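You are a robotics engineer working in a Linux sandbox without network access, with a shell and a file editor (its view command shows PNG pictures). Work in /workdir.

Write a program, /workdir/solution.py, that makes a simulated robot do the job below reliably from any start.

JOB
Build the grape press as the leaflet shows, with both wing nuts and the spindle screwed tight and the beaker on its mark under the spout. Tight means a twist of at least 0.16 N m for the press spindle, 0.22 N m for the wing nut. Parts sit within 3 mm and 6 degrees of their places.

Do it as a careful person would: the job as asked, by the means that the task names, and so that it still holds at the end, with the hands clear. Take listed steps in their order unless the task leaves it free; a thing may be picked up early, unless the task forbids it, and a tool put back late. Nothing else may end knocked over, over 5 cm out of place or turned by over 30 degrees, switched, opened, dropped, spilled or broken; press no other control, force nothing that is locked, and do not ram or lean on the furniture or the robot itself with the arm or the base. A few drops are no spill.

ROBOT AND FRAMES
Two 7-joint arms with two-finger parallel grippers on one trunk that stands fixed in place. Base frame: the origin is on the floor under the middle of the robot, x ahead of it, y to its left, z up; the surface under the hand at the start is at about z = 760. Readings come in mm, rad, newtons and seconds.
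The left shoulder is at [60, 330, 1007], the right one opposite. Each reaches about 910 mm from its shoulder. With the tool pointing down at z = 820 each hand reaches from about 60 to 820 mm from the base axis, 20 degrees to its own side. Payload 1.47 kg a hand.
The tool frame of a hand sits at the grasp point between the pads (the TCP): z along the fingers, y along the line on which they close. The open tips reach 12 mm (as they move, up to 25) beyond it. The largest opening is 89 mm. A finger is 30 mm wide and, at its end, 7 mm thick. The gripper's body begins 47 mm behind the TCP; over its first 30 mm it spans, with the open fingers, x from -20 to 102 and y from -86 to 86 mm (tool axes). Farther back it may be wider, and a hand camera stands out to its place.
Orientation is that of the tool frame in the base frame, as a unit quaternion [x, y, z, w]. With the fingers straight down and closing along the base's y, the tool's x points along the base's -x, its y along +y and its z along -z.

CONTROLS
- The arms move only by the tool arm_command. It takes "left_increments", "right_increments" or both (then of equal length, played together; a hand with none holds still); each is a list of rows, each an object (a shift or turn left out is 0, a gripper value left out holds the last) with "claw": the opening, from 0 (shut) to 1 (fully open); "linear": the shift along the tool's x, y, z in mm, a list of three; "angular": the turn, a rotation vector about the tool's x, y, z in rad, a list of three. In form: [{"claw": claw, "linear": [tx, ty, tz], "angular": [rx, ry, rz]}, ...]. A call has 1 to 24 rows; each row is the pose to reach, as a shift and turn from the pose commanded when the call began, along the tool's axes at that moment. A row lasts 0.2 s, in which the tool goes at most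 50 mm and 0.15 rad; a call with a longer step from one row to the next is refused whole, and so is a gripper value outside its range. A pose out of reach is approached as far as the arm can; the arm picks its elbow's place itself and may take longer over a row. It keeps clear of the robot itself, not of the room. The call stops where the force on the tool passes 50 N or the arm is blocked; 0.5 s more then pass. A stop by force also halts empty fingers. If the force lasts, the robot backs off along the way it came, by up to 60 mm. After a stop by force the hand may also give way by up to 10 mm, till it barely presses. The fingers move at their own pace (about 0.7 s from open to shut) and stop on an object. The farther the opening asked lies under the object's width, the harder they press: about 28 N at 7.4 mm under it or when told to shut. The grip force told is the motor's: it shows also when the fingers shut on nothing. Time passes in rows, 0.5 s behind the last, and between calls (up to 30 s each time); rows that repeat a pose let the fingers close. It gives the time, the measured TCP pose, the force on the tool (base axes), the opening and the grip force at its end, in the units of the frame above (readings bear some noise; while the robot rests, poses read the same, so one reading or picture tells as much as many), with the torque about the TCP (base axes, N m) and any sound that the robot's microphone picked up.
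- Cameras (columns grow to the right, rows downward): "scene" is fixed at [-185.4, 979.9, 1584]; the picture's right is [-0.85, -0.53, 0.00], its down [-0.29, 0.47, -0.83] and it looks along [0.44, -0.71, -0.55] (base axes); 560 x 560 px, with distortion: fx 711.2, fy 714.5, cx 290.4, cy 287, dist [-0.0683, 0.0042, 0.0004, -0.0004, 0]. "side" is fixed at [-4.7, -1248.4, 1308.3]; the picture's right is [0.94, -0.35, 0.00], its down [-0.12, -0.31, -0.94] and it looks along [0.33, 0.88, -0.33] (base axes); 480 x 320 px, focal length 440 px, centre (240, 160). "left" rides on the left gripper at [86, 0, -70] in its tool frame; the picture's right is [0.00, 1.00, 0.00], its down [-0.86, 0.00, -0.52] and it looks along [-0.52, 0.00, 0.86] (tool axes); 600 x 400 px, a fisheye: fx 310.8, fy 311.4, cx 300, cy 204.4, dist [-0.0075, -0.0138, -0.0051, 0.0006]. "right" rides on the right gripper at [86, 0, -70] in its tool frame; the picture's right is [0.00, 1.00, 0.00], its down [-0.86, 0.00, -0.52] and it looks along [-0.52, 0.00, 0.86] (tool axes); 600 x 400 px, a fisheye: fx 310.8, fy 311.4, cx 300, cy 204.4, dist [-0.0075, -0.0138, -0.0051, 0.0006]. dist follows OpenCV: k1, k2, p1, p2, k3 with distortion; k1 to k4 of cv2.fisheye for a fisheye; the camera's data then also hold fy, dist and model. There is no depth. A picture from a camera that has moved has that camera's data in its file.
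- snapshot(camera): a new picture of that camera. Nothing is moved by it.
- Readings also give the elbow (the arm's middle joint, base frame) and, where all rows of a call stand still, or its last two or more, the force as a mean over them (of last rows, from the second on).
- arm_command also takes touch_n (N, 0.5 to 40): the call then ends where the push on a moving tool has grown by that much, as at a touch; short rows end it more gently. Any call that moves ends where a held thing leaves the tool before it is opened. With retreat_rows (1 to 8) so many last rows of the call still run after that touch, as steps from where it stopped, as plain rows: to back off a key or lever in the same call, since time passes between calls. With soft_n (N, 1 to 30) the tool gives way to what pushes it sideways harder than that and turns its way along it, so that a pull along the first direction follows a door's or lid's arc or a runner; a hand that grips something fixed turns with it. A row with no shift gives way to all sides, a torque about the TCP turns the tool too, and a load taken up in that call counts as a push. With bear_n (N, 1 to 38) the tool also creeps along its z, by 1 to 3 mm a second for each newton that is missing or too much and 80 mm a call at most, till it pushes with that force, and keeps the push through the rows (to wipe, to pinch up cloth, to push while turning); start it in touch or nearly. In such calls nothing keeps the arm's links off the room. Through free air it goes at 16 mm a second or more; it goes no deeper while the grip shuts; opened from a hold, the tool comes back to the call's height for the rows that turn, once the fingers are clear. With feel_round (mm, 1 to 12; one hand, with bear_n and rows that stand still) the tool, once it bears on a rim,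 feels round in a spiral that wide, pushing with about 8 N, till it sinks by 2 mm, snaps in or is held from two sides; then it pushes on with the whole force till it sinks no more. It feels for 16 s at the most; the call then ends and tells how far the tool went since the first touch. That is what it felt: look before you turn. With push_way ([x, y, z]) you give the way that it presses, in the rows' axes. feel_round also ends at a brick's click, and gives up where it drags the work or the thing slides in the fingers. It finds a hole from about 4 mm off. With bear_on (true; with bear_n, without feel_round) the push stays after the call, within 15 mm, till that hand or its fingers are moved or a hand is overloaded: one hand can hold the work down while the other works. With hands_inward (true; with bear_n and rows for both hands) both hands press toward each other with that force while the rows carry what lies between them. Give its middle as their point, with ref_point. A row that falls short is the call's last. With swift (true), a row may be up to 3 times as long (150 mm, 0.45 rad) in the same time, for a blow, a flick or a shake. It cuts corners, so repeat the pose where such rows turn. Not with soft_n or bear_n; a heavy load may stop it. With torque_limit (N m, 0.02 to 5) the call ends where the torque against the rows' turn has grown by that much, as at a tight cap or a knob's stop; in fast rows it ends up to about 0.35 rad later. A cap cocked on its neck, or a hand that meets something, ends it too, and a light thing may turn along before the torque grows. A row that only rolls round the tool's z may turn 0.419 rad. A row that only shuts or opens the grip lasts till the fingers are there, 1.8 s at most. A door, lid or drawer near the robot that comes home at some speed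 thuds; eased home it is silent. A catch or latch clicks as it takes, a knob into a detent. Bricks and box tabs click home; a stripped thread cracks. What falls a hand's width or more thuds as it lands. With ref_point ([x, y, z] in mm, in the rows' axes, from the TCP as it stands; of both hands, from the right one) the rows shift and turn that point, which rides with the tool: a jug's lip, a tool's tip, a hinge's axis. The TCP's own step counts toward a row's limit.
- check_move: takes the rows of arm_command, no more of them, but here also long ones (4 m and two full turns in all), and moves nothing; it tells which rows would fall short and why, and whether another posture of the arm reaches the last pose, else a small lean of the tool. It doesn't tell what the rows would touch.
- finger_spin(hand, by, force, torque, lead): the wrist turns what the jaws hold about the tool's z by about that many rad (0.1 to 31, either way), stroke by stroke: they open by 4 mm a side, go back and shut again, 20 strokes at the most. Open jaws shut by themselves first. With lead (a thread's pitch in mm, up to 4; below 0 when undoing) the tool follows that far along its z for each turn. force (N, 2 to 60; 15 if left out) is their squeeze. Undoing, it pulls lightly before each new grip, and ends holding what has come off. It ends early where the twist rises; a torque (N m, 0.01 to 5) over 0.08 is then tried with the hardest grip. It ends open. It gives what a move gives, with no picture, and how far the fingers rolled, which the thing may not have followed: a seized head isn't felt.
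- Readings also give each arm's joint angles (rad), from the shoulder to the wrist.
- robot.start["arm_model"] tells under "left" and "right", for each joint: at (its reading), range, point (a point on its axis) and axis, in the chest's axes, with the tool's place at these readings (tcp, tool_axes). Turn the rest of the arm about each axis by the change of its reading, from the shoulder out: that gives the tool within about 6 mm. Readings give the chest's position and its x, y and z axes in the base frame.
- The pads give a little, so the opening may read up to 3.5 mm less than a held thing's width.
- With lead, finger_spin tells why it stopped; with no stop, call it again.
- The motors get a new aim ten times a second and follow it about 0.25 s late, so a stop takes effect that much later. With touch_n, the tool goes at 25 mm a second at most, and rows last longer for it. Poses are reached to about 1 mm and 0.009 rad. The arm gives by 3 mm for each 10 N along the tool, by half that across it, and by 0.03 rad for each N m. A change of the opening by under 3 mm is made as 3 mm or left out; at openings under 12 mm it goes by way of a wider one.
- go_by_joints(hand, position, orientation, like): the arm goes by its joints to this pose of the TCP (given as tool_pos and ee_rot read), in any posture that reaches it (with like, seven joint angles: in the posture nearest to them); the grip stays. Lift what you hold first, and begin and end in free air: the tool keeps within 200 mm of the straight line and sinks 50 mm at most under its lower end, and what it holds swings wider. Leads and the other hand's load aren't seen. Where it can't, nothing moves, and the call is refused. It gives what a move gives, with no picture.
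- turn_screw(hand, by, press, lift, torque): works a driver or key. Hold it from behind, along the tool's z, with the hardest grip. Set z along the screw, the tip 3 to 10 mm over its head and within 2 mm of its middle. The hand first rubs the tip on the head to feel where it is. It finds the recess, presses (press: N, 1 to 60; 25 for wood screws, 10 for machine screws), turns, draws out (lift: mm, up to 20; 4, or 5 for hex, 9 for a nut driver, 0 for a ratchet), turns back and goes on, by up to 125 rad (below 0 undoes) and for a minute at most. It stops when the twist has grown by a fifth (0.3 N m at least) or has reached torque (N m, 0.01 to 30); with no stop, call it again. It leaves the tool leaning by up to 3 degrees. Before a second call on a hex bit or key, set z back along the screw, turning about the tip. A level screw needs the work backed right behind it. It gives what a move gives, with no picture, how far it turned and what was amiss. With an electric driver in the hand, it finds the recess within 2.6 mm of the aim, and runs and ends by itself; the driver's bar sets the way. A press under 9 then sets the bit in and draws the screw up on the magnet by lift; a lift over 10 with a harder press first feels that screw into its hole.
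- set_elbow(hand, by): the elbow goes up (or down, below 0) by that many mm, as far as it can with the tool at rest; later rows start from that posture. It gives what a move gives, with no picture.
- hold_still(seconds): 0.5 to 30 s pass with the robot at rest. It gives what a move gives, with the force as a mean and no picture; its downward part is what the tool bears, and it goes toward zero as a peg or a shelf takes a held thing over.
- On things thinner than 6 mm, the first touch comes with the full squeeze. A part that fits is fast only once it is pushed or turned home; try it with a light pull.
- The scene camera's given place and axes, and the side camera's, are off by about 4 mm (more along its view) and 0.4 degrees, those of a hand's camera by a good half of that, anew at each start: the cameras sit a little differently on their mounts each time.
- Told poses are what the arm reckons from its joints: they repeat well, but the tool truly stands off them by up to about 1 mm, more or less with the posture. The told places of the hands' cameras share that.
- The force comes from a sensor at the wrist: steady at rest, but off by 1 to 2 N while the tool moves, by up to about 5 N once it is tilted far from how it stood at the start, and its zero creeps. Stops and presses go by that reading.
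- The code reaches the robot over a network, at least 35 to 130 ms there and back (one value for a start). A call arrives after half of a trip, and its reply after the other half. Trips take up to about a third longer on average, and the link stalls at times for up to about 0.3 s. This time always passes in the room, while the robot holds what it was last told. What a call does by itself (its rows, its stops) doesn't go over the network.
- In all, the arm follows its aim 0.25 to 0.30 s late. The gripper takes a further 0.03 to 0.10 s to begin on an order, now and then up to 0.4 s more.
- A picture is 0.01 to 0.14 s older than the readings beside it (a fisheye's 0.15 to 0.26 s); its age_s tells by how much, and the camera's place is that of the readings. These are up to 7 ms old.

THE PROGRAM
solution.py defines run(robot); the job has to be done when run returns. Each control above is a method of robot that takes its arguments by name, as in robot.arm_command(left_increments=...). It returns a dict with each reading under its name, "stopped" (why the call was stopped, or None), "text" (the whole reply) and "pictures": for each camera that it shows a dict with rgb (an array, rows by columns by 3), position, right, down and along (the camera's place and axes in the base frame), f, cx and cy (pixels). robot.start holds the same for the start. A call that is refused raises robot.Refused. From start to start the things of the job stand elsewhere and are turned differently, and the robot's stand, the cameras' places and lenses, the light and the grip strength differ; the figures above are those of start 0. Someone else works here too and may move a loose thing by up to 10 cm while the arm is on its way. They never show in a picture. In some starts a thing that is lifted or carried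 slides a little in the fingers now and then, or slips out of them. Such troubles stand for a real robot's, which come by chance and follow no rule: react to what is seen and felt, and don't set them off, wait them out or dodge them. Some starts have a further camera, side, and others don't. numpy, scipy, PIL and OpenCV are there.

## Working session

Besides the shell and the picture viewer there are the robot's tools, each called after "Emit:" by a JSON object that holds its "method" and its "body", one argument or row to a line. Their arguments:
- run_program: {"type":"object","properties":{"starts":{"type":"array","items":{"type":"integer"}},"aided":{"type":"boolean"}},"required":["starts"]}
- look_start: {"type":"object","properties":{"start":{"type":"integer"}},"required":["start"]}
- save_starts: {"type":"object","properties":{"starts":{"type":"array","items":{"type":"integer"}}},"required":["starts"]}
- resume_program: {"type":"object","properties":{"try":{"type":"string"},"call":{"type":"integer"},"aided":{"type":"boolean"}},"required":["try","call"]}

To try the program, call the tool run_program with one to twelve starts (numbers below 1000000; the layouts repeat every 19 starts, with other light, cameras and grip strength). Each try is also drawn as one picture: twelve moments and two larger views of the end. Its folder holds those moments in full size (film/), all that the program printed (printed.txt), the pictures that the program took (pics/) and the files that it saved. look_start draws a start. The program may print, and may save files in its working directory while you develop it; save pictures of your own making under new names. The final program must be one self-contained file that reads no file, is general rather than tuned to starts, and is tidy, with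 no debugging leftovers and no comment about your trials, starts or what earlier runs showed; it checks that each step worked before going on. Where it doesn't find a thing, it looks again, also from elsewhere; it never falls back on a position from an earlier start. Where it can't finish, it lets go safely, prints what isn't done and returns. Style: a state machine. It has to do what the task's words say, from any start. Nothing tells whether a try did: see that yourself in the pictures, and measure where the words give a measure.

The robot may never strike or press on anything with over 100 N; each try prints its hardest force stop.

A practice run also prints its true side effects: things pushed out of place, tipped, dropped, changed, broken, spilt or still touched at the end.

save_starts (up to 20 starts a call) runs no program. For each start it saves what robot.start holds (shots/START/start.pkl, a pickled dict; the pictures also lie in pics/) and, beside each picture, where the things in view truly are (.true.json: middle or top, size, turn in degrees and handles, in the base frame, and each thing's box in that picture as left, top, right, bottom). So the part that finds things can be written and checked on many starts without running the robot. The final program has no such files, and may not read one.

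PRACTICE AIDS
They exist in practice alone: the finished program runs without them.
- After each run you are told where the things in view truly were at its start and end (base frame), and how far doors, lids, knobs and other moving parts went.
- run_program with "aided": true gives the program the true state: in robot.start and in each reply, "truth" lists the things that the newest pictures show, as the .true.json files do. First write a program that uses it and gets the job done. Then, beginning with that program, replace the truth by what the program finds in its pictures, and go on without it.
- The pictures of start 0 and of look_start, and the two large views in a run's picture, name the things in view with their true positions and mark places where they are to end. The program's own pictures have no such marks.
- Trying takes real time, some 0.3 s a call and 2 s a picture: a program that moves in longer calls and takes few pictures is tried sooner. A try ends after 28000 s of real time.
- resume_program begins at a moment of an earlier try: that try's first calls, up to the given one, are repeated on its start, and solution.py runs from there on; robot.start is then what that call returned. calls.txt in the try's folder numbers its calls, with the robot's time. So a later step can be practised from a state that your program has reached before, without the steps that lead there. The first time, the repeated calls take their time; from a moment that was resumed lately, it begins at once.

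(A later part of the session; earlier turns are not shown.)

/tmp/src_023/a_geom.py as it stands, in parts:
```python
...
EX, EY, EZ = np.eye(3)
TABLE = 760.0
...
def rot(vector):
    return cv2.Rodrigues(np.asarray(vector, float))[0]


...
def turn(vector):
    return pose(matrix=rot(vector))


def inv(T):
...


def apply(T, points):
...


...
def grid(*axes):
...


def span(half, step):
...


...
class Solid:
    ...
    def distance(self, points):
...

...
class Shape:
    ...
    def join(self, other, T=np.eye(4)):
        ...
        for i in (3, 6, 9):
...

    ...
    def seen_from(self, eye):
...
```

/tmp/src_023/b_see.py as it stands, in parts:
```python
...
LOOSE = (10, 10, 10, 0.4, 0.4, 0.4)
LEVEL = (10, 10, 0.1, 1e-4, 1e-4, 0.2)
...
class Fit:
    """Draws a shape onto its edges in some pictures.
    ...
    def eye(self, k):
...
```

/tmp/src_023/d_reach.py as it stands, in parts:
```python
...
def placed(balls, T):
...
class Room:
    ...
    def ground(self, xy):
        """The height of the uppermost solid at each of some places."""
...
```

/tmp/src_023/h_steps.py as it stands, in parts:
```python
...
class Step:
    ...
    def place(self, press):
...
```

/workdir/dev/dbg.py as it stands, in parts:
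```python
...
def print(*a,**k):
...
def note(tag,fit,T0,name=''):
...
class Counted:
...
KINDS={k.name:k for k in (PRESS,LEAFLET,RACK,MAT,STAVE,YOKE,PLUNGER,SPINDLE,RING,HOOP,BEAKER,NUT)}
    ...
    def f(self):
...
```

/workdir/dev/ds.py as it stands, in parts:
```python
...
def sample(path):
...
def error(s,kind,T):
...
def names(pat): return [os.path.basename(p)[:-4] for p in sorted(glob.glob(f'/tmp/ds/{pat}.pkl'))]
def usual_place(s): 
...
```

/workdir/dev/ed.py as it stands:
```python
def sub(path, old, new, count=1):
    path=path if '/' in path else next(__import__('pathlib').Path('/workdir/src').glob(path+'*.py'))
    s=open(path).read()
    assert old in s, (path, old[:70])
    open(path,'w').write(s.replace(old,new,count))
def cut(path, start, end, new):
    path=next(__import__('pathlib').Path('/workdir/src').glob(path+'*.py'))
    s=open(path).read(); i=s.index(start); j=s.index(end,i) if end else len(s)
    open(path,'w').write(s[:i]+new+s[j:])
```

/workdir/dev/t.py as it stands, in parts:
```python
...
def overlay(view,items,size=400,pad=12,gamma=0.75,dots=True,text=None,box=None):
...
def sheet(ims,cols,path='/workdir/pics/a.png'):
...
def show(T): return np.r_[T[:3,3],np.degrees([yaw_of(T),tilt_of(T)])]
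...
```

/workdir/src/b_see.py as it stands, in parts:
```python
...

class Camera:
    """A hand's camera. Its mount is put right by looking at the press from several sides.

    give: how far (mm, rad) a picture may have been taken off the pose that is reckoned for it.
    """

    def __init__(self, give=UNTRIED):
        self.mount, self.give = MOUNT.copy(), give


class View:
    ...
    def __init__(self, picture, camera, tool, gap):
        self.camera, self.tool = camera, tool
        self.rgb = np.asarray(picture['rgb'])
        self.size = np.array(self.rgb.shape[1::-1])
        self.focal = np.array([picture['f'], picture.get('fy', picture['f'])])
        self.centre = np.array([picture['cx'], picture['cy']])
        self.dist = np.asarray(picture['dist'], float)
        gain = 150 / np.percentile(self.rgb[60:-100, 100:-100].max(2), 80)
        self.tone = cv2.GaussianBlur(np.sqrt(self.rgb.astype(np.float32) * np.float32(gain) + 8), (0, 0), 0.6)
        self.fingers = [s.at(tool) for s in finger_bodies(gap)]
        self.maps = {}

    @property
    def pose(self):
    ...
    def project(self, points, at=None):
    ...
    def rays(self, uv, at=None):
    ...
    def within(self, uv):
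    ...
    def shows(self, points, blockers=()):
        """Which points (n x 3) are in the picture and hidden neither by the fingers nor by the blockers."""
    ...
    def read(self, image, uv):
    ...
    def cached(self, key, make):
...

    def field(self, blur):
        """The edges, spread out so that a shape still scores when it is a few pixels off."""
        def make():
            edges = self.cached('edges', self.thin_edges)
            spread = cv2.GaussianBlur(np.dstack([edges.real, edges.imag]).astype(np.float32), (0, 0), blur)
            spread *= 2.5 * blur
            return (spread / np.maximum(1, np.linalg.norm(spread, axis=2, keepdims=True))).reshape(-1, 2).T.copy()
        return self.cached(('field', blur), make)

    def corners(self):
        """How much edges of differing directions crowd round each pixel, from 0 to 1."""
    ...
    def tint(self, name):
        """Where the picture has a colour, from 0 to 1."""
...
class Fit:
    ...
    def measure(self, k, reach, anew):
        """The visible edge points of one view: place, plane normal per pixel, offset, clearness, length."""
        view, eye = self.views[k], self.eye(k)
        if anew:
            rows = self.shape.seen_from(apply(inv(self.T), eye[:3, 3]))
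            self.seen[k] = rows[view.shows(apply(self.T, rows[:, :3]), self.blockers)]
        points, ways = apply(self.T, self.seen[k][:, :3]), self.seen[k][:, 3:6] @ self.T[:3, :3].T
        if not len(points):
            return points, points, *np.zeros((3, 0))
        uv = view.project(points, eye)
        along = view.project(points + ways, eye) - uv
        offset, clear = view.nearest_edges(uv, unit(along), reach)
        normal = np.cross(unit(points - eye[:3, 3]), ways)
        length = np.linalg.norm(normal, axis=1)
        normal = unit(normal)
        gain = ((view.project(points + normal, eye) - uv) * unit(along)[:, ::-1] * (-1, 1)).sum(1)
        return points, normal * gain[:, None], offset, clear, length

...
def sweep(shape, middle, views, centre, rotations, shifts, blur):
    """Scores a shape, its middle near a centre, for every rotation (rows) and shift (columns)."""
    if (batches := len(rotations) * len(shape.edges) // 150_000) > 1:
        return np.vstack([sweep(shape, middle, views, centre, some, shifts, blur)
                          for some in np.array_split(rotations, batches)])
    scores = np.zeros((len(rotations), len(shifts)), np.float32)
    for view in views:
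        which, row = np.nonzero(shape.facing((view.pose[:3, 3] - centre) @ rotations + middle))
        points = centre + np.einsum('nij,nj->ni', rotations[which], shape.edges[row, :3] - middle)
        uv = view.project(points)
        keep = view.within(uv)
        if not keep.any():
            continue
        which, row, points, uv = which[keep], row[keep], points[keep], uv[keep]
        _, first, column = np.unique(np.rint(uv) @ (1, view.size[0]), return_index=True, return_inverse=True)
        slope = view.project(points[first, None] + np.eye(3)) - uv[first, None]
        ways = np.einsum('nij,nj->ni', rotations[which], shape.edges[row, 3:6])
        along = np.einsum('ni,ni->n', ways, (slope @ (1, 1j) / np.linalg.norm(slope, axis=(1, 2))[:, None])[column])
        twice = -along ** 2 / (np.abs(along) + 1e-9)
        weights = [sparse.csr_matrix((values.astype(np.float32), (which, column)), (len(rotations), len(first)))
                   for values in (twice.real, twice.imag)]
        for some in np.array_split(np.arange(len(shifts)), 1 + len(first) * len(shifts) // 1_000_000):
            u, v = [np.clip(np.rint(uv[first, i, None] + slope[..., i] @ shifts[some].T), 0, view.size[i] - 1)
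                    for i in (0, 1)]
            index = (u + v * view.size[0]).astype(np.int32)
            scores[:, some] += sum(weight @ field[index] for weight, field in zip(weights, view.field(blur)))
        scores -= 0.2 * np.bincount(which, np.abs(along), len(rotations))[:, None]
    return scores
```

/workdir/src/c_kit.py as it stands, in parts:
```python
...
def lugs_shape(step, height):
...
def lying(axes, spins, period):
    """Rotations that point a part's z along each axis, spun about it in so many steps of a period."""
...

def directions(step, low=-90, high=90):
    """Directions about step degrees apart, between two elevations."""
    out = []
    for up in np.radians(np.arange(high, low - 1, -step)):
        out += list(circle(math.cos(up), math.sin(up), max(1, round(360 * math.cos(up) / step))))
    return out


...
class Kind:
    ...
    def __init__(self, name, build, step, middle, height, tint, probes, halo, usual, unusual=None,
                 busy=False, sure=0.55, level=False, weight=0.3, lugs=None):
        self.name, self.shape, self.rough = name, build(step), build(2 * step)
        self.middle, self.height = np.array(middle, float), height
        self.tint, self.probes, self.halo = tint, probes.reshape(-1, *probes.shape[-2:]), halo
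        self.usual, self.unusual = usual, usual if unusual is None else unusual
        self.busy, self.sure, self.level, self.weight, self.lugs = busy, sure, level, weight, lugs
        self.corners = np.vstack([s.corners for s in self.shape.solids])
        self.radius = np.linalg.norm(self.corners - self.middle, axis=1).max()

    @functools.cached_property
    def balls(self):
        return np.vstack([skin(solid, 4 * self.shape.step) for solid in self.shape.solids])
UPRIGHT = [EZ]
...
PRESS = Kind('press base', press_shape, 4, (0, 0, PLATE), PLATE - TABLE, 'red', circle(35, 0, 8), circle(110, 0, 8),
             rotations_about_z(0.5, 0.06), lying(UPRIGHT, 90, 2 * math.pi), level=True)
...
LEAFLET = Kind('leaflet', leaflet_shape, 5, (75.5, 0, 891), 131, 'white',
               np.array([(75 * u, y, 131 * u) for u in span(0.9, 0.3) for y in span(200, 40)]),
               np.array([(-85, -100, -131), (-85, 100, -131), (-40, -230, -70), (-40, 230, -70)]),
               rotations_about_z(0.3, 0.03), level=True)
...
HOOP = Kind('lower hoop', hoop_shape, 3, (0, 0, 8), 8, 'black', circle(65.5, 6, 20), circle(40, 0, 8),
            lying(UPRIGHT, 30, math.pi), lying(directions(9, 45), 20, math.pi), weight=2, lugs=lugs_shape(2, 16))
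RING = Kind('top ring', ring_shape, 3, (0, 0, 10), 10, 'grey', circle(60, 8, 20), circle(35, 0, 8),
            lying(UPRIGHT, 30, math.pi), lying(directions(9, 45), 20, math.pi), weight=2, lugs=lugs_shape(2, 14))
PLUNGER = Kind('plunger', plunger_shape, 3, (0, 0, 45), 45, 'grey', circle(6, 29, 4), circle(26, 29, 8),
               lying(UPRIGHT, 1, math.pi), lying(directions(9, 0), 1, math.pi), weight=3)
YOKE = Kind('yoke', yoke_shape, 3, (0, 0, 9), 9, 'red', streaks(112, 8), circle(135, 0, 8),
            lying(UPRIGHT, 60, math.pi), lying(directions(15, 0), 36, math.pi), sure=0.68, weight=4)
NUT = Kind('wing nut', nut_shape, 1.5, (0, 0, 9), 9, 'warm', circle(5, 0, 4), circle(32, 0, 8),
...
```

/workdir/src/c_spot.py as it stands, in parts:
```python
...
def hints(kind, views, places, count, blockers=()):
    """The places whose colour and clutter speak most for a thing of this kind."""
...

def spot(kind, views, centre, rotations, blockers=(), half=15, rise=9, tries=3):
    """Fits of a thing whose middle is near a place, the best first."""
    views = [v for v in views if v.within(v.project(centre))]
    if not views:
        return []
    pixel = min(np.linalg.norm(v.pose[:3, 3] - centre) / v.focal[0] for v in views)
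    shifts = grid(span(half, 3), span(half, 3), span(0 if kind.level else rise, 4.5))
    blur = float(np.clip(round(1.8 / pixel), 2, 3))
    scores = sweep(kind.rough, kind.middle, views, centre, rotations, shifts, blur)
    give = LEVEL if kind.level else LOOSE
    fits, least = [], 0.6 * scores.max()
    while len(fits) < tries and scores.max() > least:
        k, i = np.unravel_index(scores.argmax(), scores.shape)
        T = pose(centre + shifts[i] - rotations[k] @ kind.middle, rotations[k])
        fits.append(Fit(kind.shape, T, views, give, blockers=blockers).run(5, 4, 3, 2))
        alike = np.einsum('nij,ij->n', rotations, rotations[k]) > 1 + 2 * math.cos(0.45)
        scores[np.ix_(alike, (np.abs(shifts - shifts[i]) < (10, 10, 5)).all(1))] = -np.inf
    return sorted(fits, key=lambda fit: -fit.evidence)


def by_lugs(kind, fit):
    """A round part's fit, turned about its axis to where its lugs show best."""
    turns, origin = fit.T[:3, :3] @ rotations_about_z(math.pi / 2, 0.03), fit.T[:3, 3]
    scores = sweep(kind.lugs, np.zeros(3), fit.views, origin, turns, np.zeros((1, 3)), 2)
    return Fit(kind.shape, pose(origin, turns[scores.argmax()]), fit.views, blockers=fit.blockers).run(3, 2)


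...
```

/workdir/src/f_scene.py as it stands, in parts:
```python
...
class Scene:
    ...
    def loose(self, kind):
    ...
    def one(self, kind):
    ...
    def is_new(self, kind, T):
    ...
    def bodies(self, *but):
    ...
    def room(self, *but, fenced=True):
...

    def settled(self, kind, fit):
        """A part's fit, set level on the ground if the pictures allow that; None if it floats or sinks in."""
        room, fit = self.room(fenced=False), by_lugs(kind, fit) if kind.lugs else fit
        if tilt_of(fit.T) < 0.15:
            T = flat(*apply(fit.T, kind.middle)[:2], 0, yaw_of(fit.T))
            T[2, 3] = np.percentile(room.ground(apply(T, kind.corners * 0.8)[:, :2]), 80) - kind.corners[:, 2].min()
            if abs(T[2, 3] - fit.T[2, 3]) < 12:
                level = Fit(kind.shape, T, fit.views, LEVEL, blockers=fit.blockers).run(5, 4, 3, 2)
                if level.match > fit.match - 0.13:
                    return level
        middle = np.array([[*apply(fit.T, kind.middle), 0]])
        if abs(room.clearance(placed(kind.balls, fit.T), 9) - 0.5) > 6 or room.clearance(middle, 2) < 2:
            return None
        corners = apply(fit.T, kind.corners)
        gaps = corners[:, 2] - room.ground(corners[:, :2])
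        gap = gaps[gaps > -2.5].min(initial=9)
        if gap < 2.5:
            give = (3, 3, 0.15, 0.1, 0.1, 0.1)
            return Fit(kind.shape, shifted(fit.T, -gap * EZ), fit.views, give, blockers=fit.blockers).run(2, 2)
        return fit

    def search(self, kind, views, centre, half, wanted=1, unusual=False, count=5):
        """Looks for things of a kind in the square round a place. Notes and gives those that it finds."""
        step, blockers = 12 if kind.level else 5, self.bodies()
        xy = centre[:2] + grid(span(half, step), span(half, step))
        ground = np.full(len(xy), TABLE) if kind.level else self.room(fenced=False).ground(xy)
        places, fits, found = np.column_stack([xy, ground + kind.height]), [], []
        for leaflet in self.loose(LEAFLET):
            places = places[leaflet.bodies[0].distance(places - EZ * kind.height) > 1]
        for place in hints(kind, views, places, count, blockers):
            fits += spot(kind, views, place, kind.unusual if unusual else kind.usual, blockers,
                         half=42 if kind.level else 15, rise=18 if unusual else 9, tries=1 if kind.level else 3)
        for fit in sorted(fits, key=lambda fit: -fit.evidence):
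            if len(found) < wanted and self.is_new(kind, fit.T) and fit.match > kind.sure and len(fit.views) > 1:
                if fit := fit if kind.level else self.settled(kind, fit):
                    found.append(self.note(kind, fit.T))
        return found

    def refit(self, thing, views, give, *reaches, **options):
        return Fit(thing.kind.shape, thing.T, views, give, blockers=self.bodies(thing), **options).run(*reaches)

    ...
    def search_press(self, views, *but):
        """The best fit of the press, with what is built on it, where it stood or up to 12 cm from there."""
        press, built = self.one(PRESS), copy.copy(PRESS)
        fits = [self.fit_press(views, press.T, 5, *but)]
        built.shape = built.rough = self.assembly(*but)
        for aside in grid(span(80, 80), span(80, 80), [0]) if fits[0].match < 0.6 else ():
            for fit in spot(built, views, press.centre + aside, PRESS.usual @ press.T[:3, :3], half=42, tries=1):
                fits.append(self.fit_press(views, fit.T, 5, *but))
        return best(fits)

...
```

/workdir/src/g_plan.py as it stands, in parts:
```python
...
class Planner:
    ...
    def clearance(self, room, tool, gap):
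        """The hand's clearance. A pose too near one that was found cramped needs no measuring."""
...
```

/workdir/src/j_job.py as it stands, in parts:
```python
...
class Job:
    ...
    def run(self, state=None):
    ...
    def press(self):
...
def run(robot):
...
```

```bash
cd /workdir; rm -rf /tmp/src_025; cp -r src /tmp/src_025; cat > /tmp/e1.py <<'E'
exec(open('/workdir/dev/ed.py').read())
sub('b_',"""        self.maps = {}

    @property""","""        self.maps, self.known = {}, None

    @property""")
sub('b_',"""    def field(self, blur):""","""    def besides(self, points, pieces):
        \"\"\"This picture, with no regard to the fingers or to some known edges (pieces, each about its point).\"\"\"
        known = np.zeros((*self.size[::-1], 8), np.uint8)
        uv = self.project(points[:, None] + pieces[:, None] * np.linspace(-0.5, 0.5, 5)[:, None])
        u, v = np.clip(np.rint(uv), 0, self.size - 1).astype(int).transpose(2, 0, 1)
        for side in (-0.5, 0.5):
            known[v, u, sector(-((uv[:, -1] - uv[:, 0]) @ (1, 1j)) ** 2, side)[:, None]] = 1
        coarse = grid(*[np.arange(2, size, 4) for size in self.size])
        hidden = ~self.shows(self.pose[:3, 3] + 400 * self.rays(coarse)).reshape(self.size // 4).T
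        known[hidden.repeat(4, 0).repeat(4, 1)] = 1
        view, edges = copy.copy(self), self.cached('edges', self.thin_edges)
        view.known = cv2.dilate(known, cv2.getStructuringElement(cv2.MORPH_ELLIPSE, (5, 5)))
        view.maps = {'edges': edges * (np.take_along_axis(view.known, sector(edges)[..., None], 2)[..., 0] == 0)}
        return view

    def heeds(self, uv, along):
        \"\"\"Which of some expected edges don't fall on known ones.\"\"\"
        if self.known is None:
            return np.ones(len(uv), bool)
        return self.read(self.known, uv)[np.arange(len(uv)), sector(-(along @ (1, 1j)) ** 2)] == 0

    def field(self, blur):""")
sub('b_',"""class Camera:""","""def sector(twice, side=0.0):
    \"\"\"Which of eight directions an edge has, given as twice the angle of its normal.\"\"\"
    return np.rint(np.angle(twice) * 4 / math.pi + side).astype(int) % 8


class Camera:""")
sub('b_',"length = np.linalg.norm(normal, axis=1)\n","length = np.linalg.norm(normal, axis=1) * view.heeds(uv, along)\n")
sub('f_',"""    def settled(self, kind, fit):""","""    def unexplained(self, view):
        \"\"\"A picture without the edges of the things that are known.\"\"\"
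        points, pieces = [], []
        for thing in self.things:
            rows = thing.kind.shape.seen_from(apply(inv(thing.T), view.pose[:3, 3]))
            rows = rows[view.shows(apply(thing.T, rows[:, :3]), self.bodies(thing))]
            points.append(apply(thing.T, rows[:, :3]))
            pieces.append(rows[:, 3:6] @ thing.T[:3, :3].T * thing.kind.shape.step)
        return view.besides(np.vstack(points), np.vstack(pieces))

    def settled(self, kind, fit):""")
E
python3 /tmp/e1.py
cat > /tmp/v2.py <<'E'
exec(open('/workdir/dev/ds.py').read())
# how well do fits at the true place do, on fresh views?
for name in names(sys.argv[1]):
    s,sc,kind,A,B=sample(name)
    if usual_place(s) or not s['true']: continue
    out=[]
    for views in (A,B):
        if len(views)<2: out.append('-'); continue
        t=time.time(); F=[sc.unexplained(v) for v in views]
        fits=spot(kind,F,np.array(s['true']['centre'])+(7,-8,6),kind.unusual,sc.bodies(),half=24,rise=18)
        out.append(' '.join('%.0f/m%.2f/e%.0f'%(error(s,kind,f.T),f.match,f.evidence) for f in fits)+' (%.0fs)'%(time.time()-t))
    print(name,*out,sep=' | ',flush=True)
E
OPENBLAS_NUM_THREADS=1 timeout -s INT 560 python3 /tmp/v2.py '*stave'
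```

```text
71_00_stave | 1/m0.71/e273 1/m0.71/e270 1/m0.71/e269 (1s) | 1/m0.73/e363 1/m0.73/e362 1/m0.73/e362 (1s)
72_00_stave | 1/m0.84/e376 1/m0.84/e375 4/m0.55/e134 (2s) | 1/m0.78/e336 1/m0.78/e335 4/m0.54/e133 (2s)
72_03_stave | 2/m0.70/e273 1/m0.69/e267 6/m0.60/e186 (1s) | 1/m0.73/e310 1/m0.73/e308 1/m0.72/e302 (1s)
72_04_stave | 2/m0.71/e261 1/m0.71/e259 4/m0.51/e100 (2s) | 1/m0.77/e327 1/m0.77/e325 2/m0.60/e176 (2s)
72_05_stave | 3/m0.69/e211 14/m0.45/e33 13/m0.44/e29 (1s) | 2/m0.64/e216 2/m0.64/e215 4/m0.49/e87 (2s)
73_00_stave | 1/m0.74/e332 1/m0.74/e327 (2s) | 2/m0.77/e343 2/m0.76/e339 2/m0.76/e338 (2s)
73_03_stave | 1/m0.73/e254 1/m0.73/e250 1/m0.73/e250 (1s) | 1/m0.77/e345 0/m0.77/e344 3/m0.52/e92 (1s)
74_00_stave | 1/m0.61/e166 1/m0.61/e165 (1s) | -
74_03_stave | 1/m0.60/e191 1/m0.60/e189 (1s) | 1/m0.71/e293 1/m0.71/e291 (1s)
75_04_stave | 1/m0.82/e423 1/m0.82/e421 1/m0.82/e419 (2s) | 1/m0.82/e400 1/m0.82/e399 1/m0.82/e398 (2s)
75_08_stave | 36/m0.45/e20 20/m0.34/e-27 18/m0.33/e-50 (2s) | 0/m0.78/e181 1/m0.77/e174 6/m0.53/e62 (2s)
76_01_stave | 3/m0.72/e313 3/m0.71/e279 3/m0.71/e279 (1s) | 1/m0.72/e337 1/m0.72/e334 2/m0.70/e312 (2s)
76_03_stave | 1/m0.71/e236 0/m0.66/e197 11/m0.48/e80 (1s) | 1/m0.66/e212 2/m0.43/e27 3/m0.36/e-22 (2s)
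77_00_stave | 1/m0.74/e228 1/m0.74/e226 3/m0.46/e42 (2s) | 0/m0.69/e168 6/m0.53/e79 5/m0.51/e51 (2s)
77_01_stave | 0/m0.80/e300 3/m0.46/e46 (2s) | 0/m0.83/e294 4/m0.40/e2 (2s)
77_04_stave | 1/m0.77/e246 7/m0.55/e105 9/m0.41/e11 (2s) | 1/m0.78/e286 1/m0.78/e286 2/m0.64/e173 (2s)
77_05_stave | 1/m0.87/e374 1/m0.87/e372 6/m0.55/e120 (1s) | 1/m0.88/e386 1/m0.88/e385 1/m0.88/e384 (2s)
78_04_stave | 2/m0.75/e341 2/m0.75/e341 2/m0.62/e205 (2s) | 2/m0.76/e337 2/m0.76/e334 3/m0.75/e327 (2s)
78_05_stave | 2/m0.81/e334 2/m0.81/e326 2/m0.81/e324 (2s) | 2/m0.78/e299 (2s)
79_01_stave | 1/m0.76/e337 1/m0.74/e321 1/m0.74/e317 (1s) | 1/m0.84/e465 1/m0.84/e464 2/m0.70/e310 (1s)
79_05_stave | 1/m0.84/e394 1/m0.84/e394 5/m0.51/e103 (1s) | 1/m0.81/e397 1/m0.81/e397 1/m0.81/e395 (2s)
79_06_stave | 1/m0.87/e348 2/m0.80/e294 2/m0.79/e288 (2s) | 1/m0.85/e290 1/m0.85/e280 2/m0.57/e112 (2s)
```

```bash
cd /workdir; cat > /tmp/v3.py <<'E'
exec(open('/workdir/dev/ds.py').read())
def dens(view,mode,kind,sig):
    e=view.cached('edges',view.thin_edges); a=np.abs(e).astype(np.float32)
    if 't' in mode: a=a*cv2.dilate(view.tint(kind.tint),np.ones((5,5),np.uint8))
    if 'c' in mode: a=view.corners()*(cv2.dilate(view.tint(kind.tint),np.ones((5,5),np.uint8)) if 't' in mode else 1)
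    return cv2.GaussianBlur(a,(0,0),sig)
R={}
for name in names(sys.argv[1]):
    s,sc,kind,A,B=sample(name)
    if usual_place(s) or not s['true']: continue
    for views,c in ((A,s['near']),(B,s['aim'])):
        if len(views)<2: continue
        F=[sc.unexplained(v) for v in views]; tr=np.array(s['true']['centre'])
        xy=c[:2]+grid(span(150,10),span(150,10)); g=sc.room(fenced=False).ground(xy)
        P=np.vstack([np.column_stack([xy,g+h]) for h in (10,35)])
        lf=sc.one(LEAFLET).bodies[0]; P=P[lf.distance(P)>5]
        sh=[v.shows(P,sc.bodies()) for v in F]
        for mode in ('e','et','c','ct'):
          for sg in (0.3,0.5):
            tot=0
            for v,w in zip(F,sh):
                sig=sg*kind.radius*v.focal[0]/math.dist(v.pose[:3,3],c)
                tot=tot+np.sqrt(v.read(dens(v,mode,kind,sig),v.project(P)))*w
            m=tot/(np.sum(sh,0)+0.5); rank=0
            while rank<30:
                p=P[m.argmax()]; rank+=1
                if (np.abs(p-tr)<(30,30,24)).all(): break
                m[(np.abs(P-p)<(35,35,20)).all(1)]=0
            R.setdefault((mode,sg),[]).append(rank)
for k,v in R.items(): print(k,v,np.mean(v))
E
OPENBLAS_NUM_THREADS=1 timeout -s INT 560 python3 /tmp/v3.py '*stave' & OPENBLAS_NUM_THREADS=1 timeout -s INT 560 python3 /tmp/v3.py '*[rgpk][rpeg]' > /tmp/o2; OPENBLAS_NUM_THREADS=1 timeout -s INT 560 python3 /tmp/v3.py '*[eoku][rpe]' >/dev/null 2>&1; wait; cat /tmp/o2
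```

```text
('e', 0.3) [3, 10, 30, 7, 11, 6, 2, 18, 12, 14, 14, 6, 12, 4, 1, 13, 25, 1, 25, 21, 29, 4, 4, 1, 1, 20, 15, 5, 5, 1, 4, 2, 5, 4, 1, 14, 2, 8, 21, 7, 8, 16, 10] 9.813953488372093
('e', 0.5) [8, 8, 16, 6, 1, 8, 3, 23, 11, 13, 8, 3, 12, 4, 1, 5, 5, 1, 7, 11, 25, 2, 5, 1, 1, 24, 19, 2, 6, 1, 1, 5, 10, 3, 1, 5, 3, 10, 30, 11, 10, 15, 9] 8.209302325581396
('et', 0.3) [7, 13, 30, 7, 10, 6, 2, 17, 13, 21, 11, 6, 4, 4, 1, 12, 15, 1, 8, 21, 29, 3, 2, 1, 1, 19, 15, 4, 6, 1, 3, 4, 10, 4, 1, 14, 2, 4, 14, 7, 10, 11, 17] 9.093023255813954
('et', 0.5) [8, 9, 30, 8, 7, 9, 1, 22, 13, 26, 4, 4, 3, 4, 1, 4, 4, 1, 9, 12, 24, 2, 3, 1, 1, 23, 19, 1, 2, 1, 1, 8, 17, 1, 1, 4, 3, 7, 22, 11, 11, 12, 11] 8.488372093023257
('c', 0.3) [22, 30, 30, 6, 8, 14, 1, 28, 11, 15, 11, 15, 30, 30, 1, 30, 30, 30, 30, 13, 30, 6, 9, 1, 4, 12, 30, 8, 9, 2, 13, 22, 30, 3, 2, 8, 1, 14, 30, 30, 10, 16, 18] 16.11627906976744
('c', 0.5) [18, 30, 30, 5, 25, 27, 1, 28, 12, 18, 12, 13, 25, 8, 2, 3, 30, 11, 25, 16, 30, 5, 14, 1, 5, 30, 28, 7, 13, 6, 21, 30, 30, 2, 1, 9, 2, 25, 30, 29, 11, 20, 13] 16.302325581395348
('ct', 0.3) [21, 28, 30, 7, 7, 12, 1, 26, 11, 15, 9, 12, 30, 29, 1, 30, 30, 4, 16, 24, 30, 4, 9, 1, 4, 11, 30, 8, 7, 2, 15, 30, 30, 3, 2, 8, 1, 10, 18, 30, 12, 15, 18] 14.906976744186046
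('ct', 0.5) [22, 28, 30, 7, 25, 24, 1, 27, 12, 20, 7, 6, 8, 7, 2, 3, 30, 9, 22, 10, 30, 2, 10, 2, 5, 26, 28, 7, 10, 6, 30, 30, 30, 1, 1, 8, 2, 22, 30, 30, 13, 20, 12] 15.232558139534884
('e', 0.3) [30, 22, 3, 14] 17.25
('e', 0.5) [22, 30, 11, 25] 22.0
('et', 0.3) [30, 3, 7, 7] 11.75
('et', 0.5) [10, 5, 13, 15] 10.75
('c', 0.3) [30, 30, 16, 30] 26.5
('c', 0.5) [30, 30, 30, 30] 30.0
('ct', 0.3) [30, 20, 30, 30] 27.5
('ct', 0.5) [30, 21, 30, 30] 27.75
```

```bash
cd /workdir; cat > /tmp/e2.py <<'E'
exec(open('/workdir/dev/ed.py').read())
sub('b_',"""        for some in np.array_split(np.arange(len(shifts)), 1 + len(first) * len(shifts) // 1_000_000):
            u, v = [np.clip(np.rint(uv[first, i, None] + slope[..., i] @ shifts[some].T), 0, view.size[i] - 1)
                    for i in (0, 1)]
""","""        origin = view.project(centre)
        bend = view.project(centre + shifts) - origin - shifts @ (view.project(centre + np.eye(3)) - origin)
        for some in np.array_split(np.arange(len(shifts)), 1 + len(first) * len(shifts) // 1_000_000):
            u, v = [np.clip(np.rint(uv[first, i, None] + slope[..., i] @ shifts[some].T + bend[some, i]),
                            0, view.size[i] - 1) for i in (0, 1)]
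""")
cut('c_spot',"def spot(","def by_lugs",'''def peaks(kind, views, centre, rotations, shifts, count):
    """The scores and poses at which a thing, its middle shifted from a centre, lies best on the pictures' edges."""
    pixel = min(np.linalg.norm(v.pose[:3, 3] - centre) / v.focal[0] for v in views)
    scores = sweep(kind.rough, kind.middle, views, centre, rotations, shifts, float(np.clip(round(1.8 / pixel), 2, 3)))
    found, least = [], 0.6 * scores.max()
    while len(found) < count and scores.max() > least:
        k, i = np.unravel_index(scores.argmax(), scores.shape)
        found.append((scores[k, i], pose(centre + shifts[i] - rotations[k] @ kind.middle, rotations[k])))
        alike = np.einsum('nij,ij->n', rotations, rotations[k]) > 1 + 2 * math.cos(0.45)
        scores[np.ix_(alike, (np.abs(shifts - shifts[i]) < (10, 10, 5)).all(1))] = -np.inf
    return found


def spot(kind, views, centre, rotations, blockers=()):
    """Fits of a thing whose middle is near a place."""
    views = [view for view in views if view.within(view.project(centre))]
    half, rise, tries, give = (42, 0, 1, LEVEL) if kind.level else (15, 9, 3, LOOSE)
    shifts = grid(span(half, 3), span(half, 3), span(rise, 4.5))
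    return [Fit(kind.shape, T, views, give, blockers=blockers).run(5, 4, 3, 2)
            for _, T in (peaks(kind, views, centre, rotations, shifts, tries) if views else ())]


def comb(kind, views, places, blockers):
    """Fits of a part that may lie any way round, with its middle at any of some places."""
    starts, cells = [], np.floor((places[:, :2] - places[:, :2].min(0)) / 60) @ (1, 1000)
    for cell in np.unique(cells):
        here = places[cells == cell]
        centre = here.mean(0)
        if len(seeing := [view for view in views if view.within(view.project(centre))]) > 1:
            starts += [(*peak, seeing) for peak in peaks(kind, seeing, centre, kind.unusual, here - centre, 3)]
    return [Fit(kind.shape, T, seeing, blockers=blockers).run(5, 4, 3, 2)
            for _, T, seeing in sorted(starts, key=lambda start: -start[0])[:18]]


''')
cut('f_',"    def search(self","    def refit",'''    def places(self, centre, half, step, heights):
        """Points at some heights over the ground, in the square round a place."""
        xy = centre[:2] + grid(span(half, step), span(half, step))
        ground = self.room(fenced=False).ground(xy)
        for leaflet in self.loose(LEAFLET):
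            free = leaflet.bodies[0].distance(np.column_stack([xy, ground])) > 1
            xy, ground = xy[free], ground[free]
        return np.vstack([np.column_stack([xy, ground + height]) for height in heights])

    def accept(self, kind, fits, wanted):
        """Notes and gives the things that the most telling of some fits show."""
        found = []
        for fit in sorted(fits, key=lambda fit: -fit.evidence):
            if len(found) < wanted and self.is_new(kind, fit.T) and fit.match > kind.sure and len(fit.views) > 1:
                if fit := fit if kind.level else self.settled(kind, fit):
                    found.append(self.note(kind, fit.T))
        return found

    def search(self, kind, views, centre, half, wanted=1, count=5):
        """Looks in the square round a place for things of a kind that lie as usual."""
        if kind.level:
            places = np.array([*centre[:2], TABLE + kind.height]) + grid(span(half, 12), span(half, 12), [0])
        else:
            places = self.places(centre, half, 5, [kind.height])
        blockers = self.bodies()
        return self.accept(kind, [fit for place in hints(kind, views, places, count, blockers)
                                  for fit in spot(kind, views, place, kind.usual, blockers)], wanted)

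    def search_closely(self, kind, views, centre, half):
        """Looks in the square round a place for a part that has fallen."""
        thinnest = np.abs(kind.corners - kind.middle).max(0).min()
        places = self.places(centre, half, 3.5, np.arange(min(thinnest, 20), kind.radius + 10, 6))
        return self.accept(kind, comb(kind, views, places, self.bodies()) if len(places) else [], 1)

''')
sub('f_',"PRESS.usual @ press.T[:3, :3], half=42, tries=1)","PRESS.usual @ press.T[:3, :3])")
E
python3 /tmp/e2.py
cat > /tmp/v1.py <<'E'
exec(open('/workdir/dev/ds.py').read())
_acc=Scene.accept; LAST=[]
def acc(self,kind,fits,w): LAST[:]=sorted(fits,key=lambda f:-f.evidence); return _acc(self,kind,fits,w)
Scene.accept=acc
N=[n for p in sys.argv[1].split(',') for n in names(p)]
if len(sys.argv)>2: N=N[int(sys.argv[2])::2]
for name in N:
    s,sc,kind,A,B=sample(name)
    if usual_place(s): continue
    out=[]
    for views,c in ((A,s['near']),(B,s['aim'])):
        if len(views)<2: out.append('-'); continue
        t=time.time(); F=[sc.unexplained(v) for v in views]; r=sc.search_closely(kind,F,c,150)
        for x in r: sc.things.remove(x)
        good=[f for f in LAST if error(s,kind,f.T)<4]; bad=[f for f in LAST if error(s,kind,f.T)>20]
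        tell=lambda l:'%.2f/%.0f'%(l[0].match,l[0].evidence) if l else '-'
        out.append(('%.0f'%error(s,kind,r[0].T) if r else 'none')+f' g{tell(good)} b{tell(bad)} (%.0fs)'%(time.time()-t))
    print(name,*out,sep=' | ',flush=True)
E
for k in 0 1; do OPENBLAS_NUM_THREADS=1 timeout -s INT 570 python3 /tmp/v1.py '*stave' $k > /tmp/o$k 2>&1 & done; wait; sort /tmp/o0 /tmp/o1
```

```text
                                                           ~~~~~~~~~~~~~~~~~^^^^^^^^^^^^^^
                                           ~~~~~^^^^^^^^^^^^^^^^^^^^^^^^^^^^^^^^^^^^^^^^^^^^^^^^^^^^^^
                             ~~~~^^^^^^^^^^^^^^^^^^^^^^^^^^^^^^^^^^^^
                    ~~~~~~~^^^^^^^^^^^^^^^^^^^^^^^^^^^^^^^^^^^^^^^^^^^^^^^^^^^^^^^^^^^^^^^^^^^^^
    return self.accept(kind, comb(kind, views, places, self.bodies()) if len(places) else [], 1)
    scores = sweep(kind.rough, kind.middle, views, centre, rotations, shifts, float(np.clip(round(1.8 / pixel), 2, 3)))
    starts += [(*peak, seeing) for peak in peaks(kind, seeing, centre, kind.unusual, here - centre, 3)]
    t=time.time(); F=[sc.unexplained(v) for v in views]; r=sc.search_closely(kind,F,c,150)
    u, v = [np.clip(np.rint(uv[first, i, None] + slope[..., i] @ shifts[some].T + bend[some, i]),
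  File "/tmp/v1.py", line 13, in <module>
  File "/workdir/src/b_see.py", line 281, in sweep
  File "/workdir/src/c_spot.py", line 25, in peaks
  File "/workdir/src/c_spot.py", line 51, in comb
  File "/workdir/src/f_scene.py", line 120, in search_closely
71_00_stave | 1 g0.71/273 b0.41/11 (22s) | 1 g0.73/364 b0.47/31 (22s)
72_00_stave | 1 g0.85/378 b0.46/58 (24s) | 1 g0.78/337 b0.48/47 (25s)
72_03_stave | 2 g0.84/310 b0.54/83 (22s) | 1 g0.73/310 b0.41/13 (22s)
72_04_stave | 1 g0.79/376 b0.29/-73 (25s) | 1 g0.80/379 b0.46/53 (26s)
72_05_stave | 1 g0.82/371 b0.48/64 (24s) | 1 g0.84/379 b0.52/94 (25s)
73_00_stave | 1 g0.74/331 b0.49/69 (27s) | 2 g0.76/340 b0.51/102 (26s)
73_03_stave | 1 g0.73/254 b0.44/27 (21s) | 0 g0.78/346 b0.32/-39 (25s)
74_00_stave | 1 g0.62/172 b0.52/55 (23s) | -
74_03_stave | 1 g0.62/212 b0.49/56 (22s) | 1 g0.72/299 b0.30/-32 (21s)
75_04_stave | 1 g0.82/421 b0.38/-8 (25s) | 1 g0.83/401 b0.41/8 (24s)
75_08_stave | 1 g0.80/237 b0.49/73 (24s) | 1 g0.83/246 b0.33/-57 (25s)
76_01_stave | 2 g0.78/316 b0.86/111 (19s) | 1 g0.73/342 b0.48/35 (25s)
76_03_stave | 1 g0.75/364 b0.39/-9 (23s) | 1 g0.76/369 b0.41/7 (26s)
77_00_stave | 1 g0.74/228 b0.47/62 (23s) | 1 g0.69/171 b0.43/30 (25s)
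77_01_stave | 0 g0.81/308 b0.37/-18 (25s) | 0 g0.83/294 b0.40/5 (27s)
77_04_stave | 0 g0.77/246 b0.52/68 (29s) | 1 g0.77/285 b0.43/12 (27s)
77_05_stave | 0 g0.87/374 b0.55/105 (25s) | 0 g0.88/384 b0.59/112 (26s)
78_04_stave | 1 g0.75/342 b0.56/62 (26s) | 2 g0.77/338 b0.44/22 (25s)
78_05_stave | 2 g0.81/330 b0.45/32 (30s) | 2 g0.71/296 b0.44/41 (34s)
79_01_stave | 2 g0.76/338 b0.39/1 (23s) | 1 g0.85/467 b0.38/-19 (22s)
79_06_stave | 1 g0.87/350 b0.46/36 (28s) | 1 g0.85/290 b0.48/59 (24s)
KeyboardInterrupt
Traceback (most recent call last):
```

```bash
cd /workdir; cat > /tmp/e3.py <<'E'
exec(open('/workdir/dev/ed.py').read())
sub('c_kit',"lying(UPRIGHT, 30, math.pi), lying(directions(9, 45), 20, math.pi), weight=2, lugs=lugs_shape(2, 16))","lying(UPRIGHT, 30, math.pi), lying(directions(9, 18), 1, math.pi), weight=2, lugs=lugs_shape(2, 16))")
sub('c_kit',"lying(UPRIGHT, 30, math.pi), lying(directions(9, 45), 20, math.pi), weight=2, lugs=lugs_shape(2, 14))","lying(UPRIGHT, 30, math.pi), lying(directions(9, 18), 1, math.pi), weight=2, lugs=lugs_shape(2, 14))")
sub('c_kit',"lying(directions(9, 0), 1, math.pi), weight=3)","lying(directions(10, -40), 1, math.pi), weight=3)")
sub('c_kit',"lying(UPRIGHT, 60, math.pi), lying(directions(15, 0), 36, math.pi), sure=0.68, weight=4)","lying(UPRIGHT, 60, math.pi), rolled(directions(4, -20, 20), 2), sure=0.68, weight=4)")
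sub('c_kit',"def directions(",'''def rolled(axes, spins):
    """Rotations that point a bar's y along half of some axes, rolled about it in steps of a quarter turn."""
    return lying([axis for axis in axes if axis[1] >= 0], spins, spins * math.pi / 2) @ rot(EX * math.pi / 2)


def directions(''')
sub('c_spot',"""    return [Fit(kind.shape, T, seeing, blockers=blockers).run(5, 4, 3, 2)
            for _, T, seeing in sorted(starts, key=lambda start: -start[0])[:18]]
""","""    fits = [Fit(kind.shape, T, seeing, blockers=blockers).run(5, 4, 3, 2)
            for _, T, seeing in sorted(starts, key=lambda start: -start[0])[:18]]
    return [by_lugs(kind, fit) for fit in fits] if kind.lugs else fits
""")
E
python3 /tmp/e3.py
for k in 0 1; do OPENBLAS_NUM_THREADS=1 timeout -s INT 570 python3 /tmp/v1.py '*yoke,*hoop,*ring,*plunger' $k > /tmp/o$k 2>&1 & done; wait; grep -h '|' /tmp/o0 /tmp/o1 | sort; python3 -c "
exec(open('/workdir/dev/ds.py').read())
for k in KINDS.values(): print(k.name,len(k.unusual),len(k.rough.edges),round(k.radius))"
```

```text
press base 90 2784 205
leaflet 21 144 321
rack tray 11 420 206
mat tray 11 198 206
stave 1456 156 40
yoke 984 280 115
plunger 352 696 66
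spindle 824 1164 56
top ring 195 332 88
lower hoop 195 352 88
beaker 412 532 30
wing nut 2208 256 23
```

```bash
cd /workdir; tail -n 12 /tmp/o0 /tmp/o1 | cut -c1-200
```

```text
==> /tmp/o0 <==
    return self._matmul_dispatch(other)
           ~~~~~~~~~~~~~~~~~~~~~^^^^^^^
    return self._matmul_multivector(other)
           ~~~~~~~~~~~~~~~~~~~~~~~~^^^^^^^
    dtype=upcast_char(self.dtype.char, other.dtype.char))
                      ^^^^^^^^^^
    @property
    
KeyboardInterrupt

==> /tmp/o1 <==
  File "/workdir/src/f_scene.py", line 120, in search_closely
    return self.accept(kind, comb(kind, views, places, self.bodies()) if len(places) else [], 1)
                             ~~~~^^^^^^^^^^^^^^^^^^^^^^^^^^^^^^^^^^^^
  File "/workdir/src/c_spot.py", line 51, in comb
    starts += [(*peak, seeing) for peak in peaks(kind, seeing, centre, kind.unusual, here - centre, 3)]
                                           ~~~~~^^^^^^^^^^^^^^^^^^^^^^^^^^^^^^^^^^^^^^^^^^^^^^^^^^^^^^
  File "/workdir/src/c_spot.py", line 25, in peaks
    scores = sweep(kind.rough, kind.middle, views, centre, rotations, shifts, float(np.clip(round(1.8 / pixel), 2, 3)))
  File "/workdir/src/b_see.py", line 281, in sweep
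    u, v = [np.clip(np.rint(uv[first, i, None] + slope[..., i] @ shifts[some].T + bend[some, i]),
                    ~~~~~~~^^^^^^^^^^^^^^^^^^^^^^^^^^^^^^^^^^^^^^^^^^^^^^^^^^^^^^^^^^^^^^^^^^^^^
KeyboardInterrupt
```

```bash
cd /workdir; cat > /tmp/e4.py <<'E'
exec(open('/workdir/dev/ed.py').read())
sub('b_',"np.unique(np.rint(uv) @ (1, view.size[0]),","np.unique(np.rint(2 * uv / blur) @ (1, 10_000),")
sub('b_',"_, first, column = np.unique(np.rint(2 * uv / blur) @ (1, 10_000), return_index=True, return_inverse=True)","_, first, column = np.unique(np.rint(2 * uv / blur) @ (1, 1e4), return_index=True, return_inverse=True)")
sub('c_spot',"def peaks(kind, views, centre, rotations, shifts, count):","def peaks(kind, views, centre, rotations, shifts, count, coarse=1.0):")
sub('c_spot',"""    scores = sweep(kind.rough, kind.middle, views, centre, rotations, shifts, float(np.clip(round(1.8 / pixel), 2, 3)))
""","""    blur = coarse * float(np.clip(round(1.8 / pixel), 2, 3))
    scores = sweep(kind.rough, kind.middle, views, centre, rotations, shifts, blur)
""")
sub('c_spot',"(np.abs(shifts - shifts[i]) < (10, 10, 5)).all(1)","(np.abs(shifts - shifts[i]) / coarse < (10, 10, 5)).all(1)")
sub('c_spot',"peaks(kind, seeing, centre, kind.unusual, here - centre, 3)]","peaks(kind, seeing, centre, kind.unusual, here - centre, 3, kind.coarse)]")
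sub('c_spot',"""    fits = [Fit(kind.shape, T, seeing, blockers=blockers).run(5, 4, 3, 2)
""","""    fits = [Fit(kind.shape, T, seeing, blockers=blockers).run(*range(round(4 * kind.coarse), 1, -1))
""")
sub('c_kit',"""        self.radius = np.linalg.norm(self.corners - self.middle, axis=1).max()

    @functools""","""        self.radius = np.linalg.norm(self.corners - self.middle, axis=1).max()
        self.coarse = np.clip(self.radius / 30, 1.3, 2.4)

    @functools""")
sub('f_',"places = self.places(centre, half, 3.5, np.arange(min(thinnest, 20), kind.radius + 10, 6))","places = self.places(centre, half, 2.8 * kind.coarse, np.arange(min(thinnest, 20), min(kind.radius + 10, 70), 5 * kind.coarse))")
E
python3 /tmp/e4.py
for k in 0 1; do OPENBLAS_NUM_THREADS=1 timeout -s INT 570 python3 /tmp/v1.py '*yoke,*hoop,*ring,*plunger' $k > /tmp/o$k 2>&1 & done; wait; grep -h '|' /tmp/o0 /tmp/o1 | sort
```

```text
71_05_yoke | 0 g0.90/952 b0.74/583 (12s) | 0 g0.94/1131 b0.68/555 (11s)
72_09_yoke | 1 g0.81/807 b0.67/535 (12s) | 1 g0.92/931 b0.67/474 (10s)
74_06_plunger | none g- b0.09/-74 (4s) | -
75_09_hoop | 1 g0.66/832 b0.26/-173 (8s) | 1 g0.70/905 b0.44/49 (8s)
75_11_plunger | 1 g0.62/281 b0.32/-95 (4s) | 2 g0.65/324 b0.44/64 (4s)
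76_08_plunger | 2 g0.69/420 b0.23/-170 (4s) | 2 g0.77/538 b0.57/198 (4s)
77_07_ring | - | none g0.74/991 b0.27/-166 (6s)
77_08_plunger | 1 g0.76/536 b0.29/-66 (4s) | 1 g0.72/481 b0.26/-57 (4s)
78_09_plunger | 1 g0.76/493 b0.29/-40 (4s) | 1 g0.79/529 b0.40/5 (4s)
79_09_plunger | none g0.64/191 b0.32/-67 (4s) | none g0.58/192 b0.14/-160 (3s)
```

```bash
cd /workdir; cat > /tmp/v4.py <<'E'
exec(open('/workdir/dev/ds.py').read())
ims=[]
for name in sys.argv[1:]:
    s,sc,kind,A,B=sample(name); F=[sc.unexplained(v) for v in B]
    f=max(comb(kind,F,sc.places(np.array(s['true']['centre']),30,5,np.arange(10,70,10)),sc.bodies()),key=lambda f:f.evidence)
    room=sc.room(fenced=False); print(name,f.match,room.clearance(placed(kind.balls,f.T),9),room.clearance(np.array([[*apply(f.T,kind.middle),0]]),2),apply(inv(sc.one(PRESS).T),apply(f.T,kind.middle)))
    ims+=[overlay(v,[(kind.shape,f.T)],pad=40) for v in B]
sheet(ims,3)
E
OPENBLAS_NUM_THREADS=1 python3 /tmp/v4.py 77_07_ring 79_09_plunger
```

```text
77_07_ring 0.7413037894081186 -0.29730387944380254 -8.052783377402761 [ 77.02  -9.   819.73]
79_09_plunger 0.5593132750381805 -17.375062192553514 2 [140.62 219.37 791.05]
```

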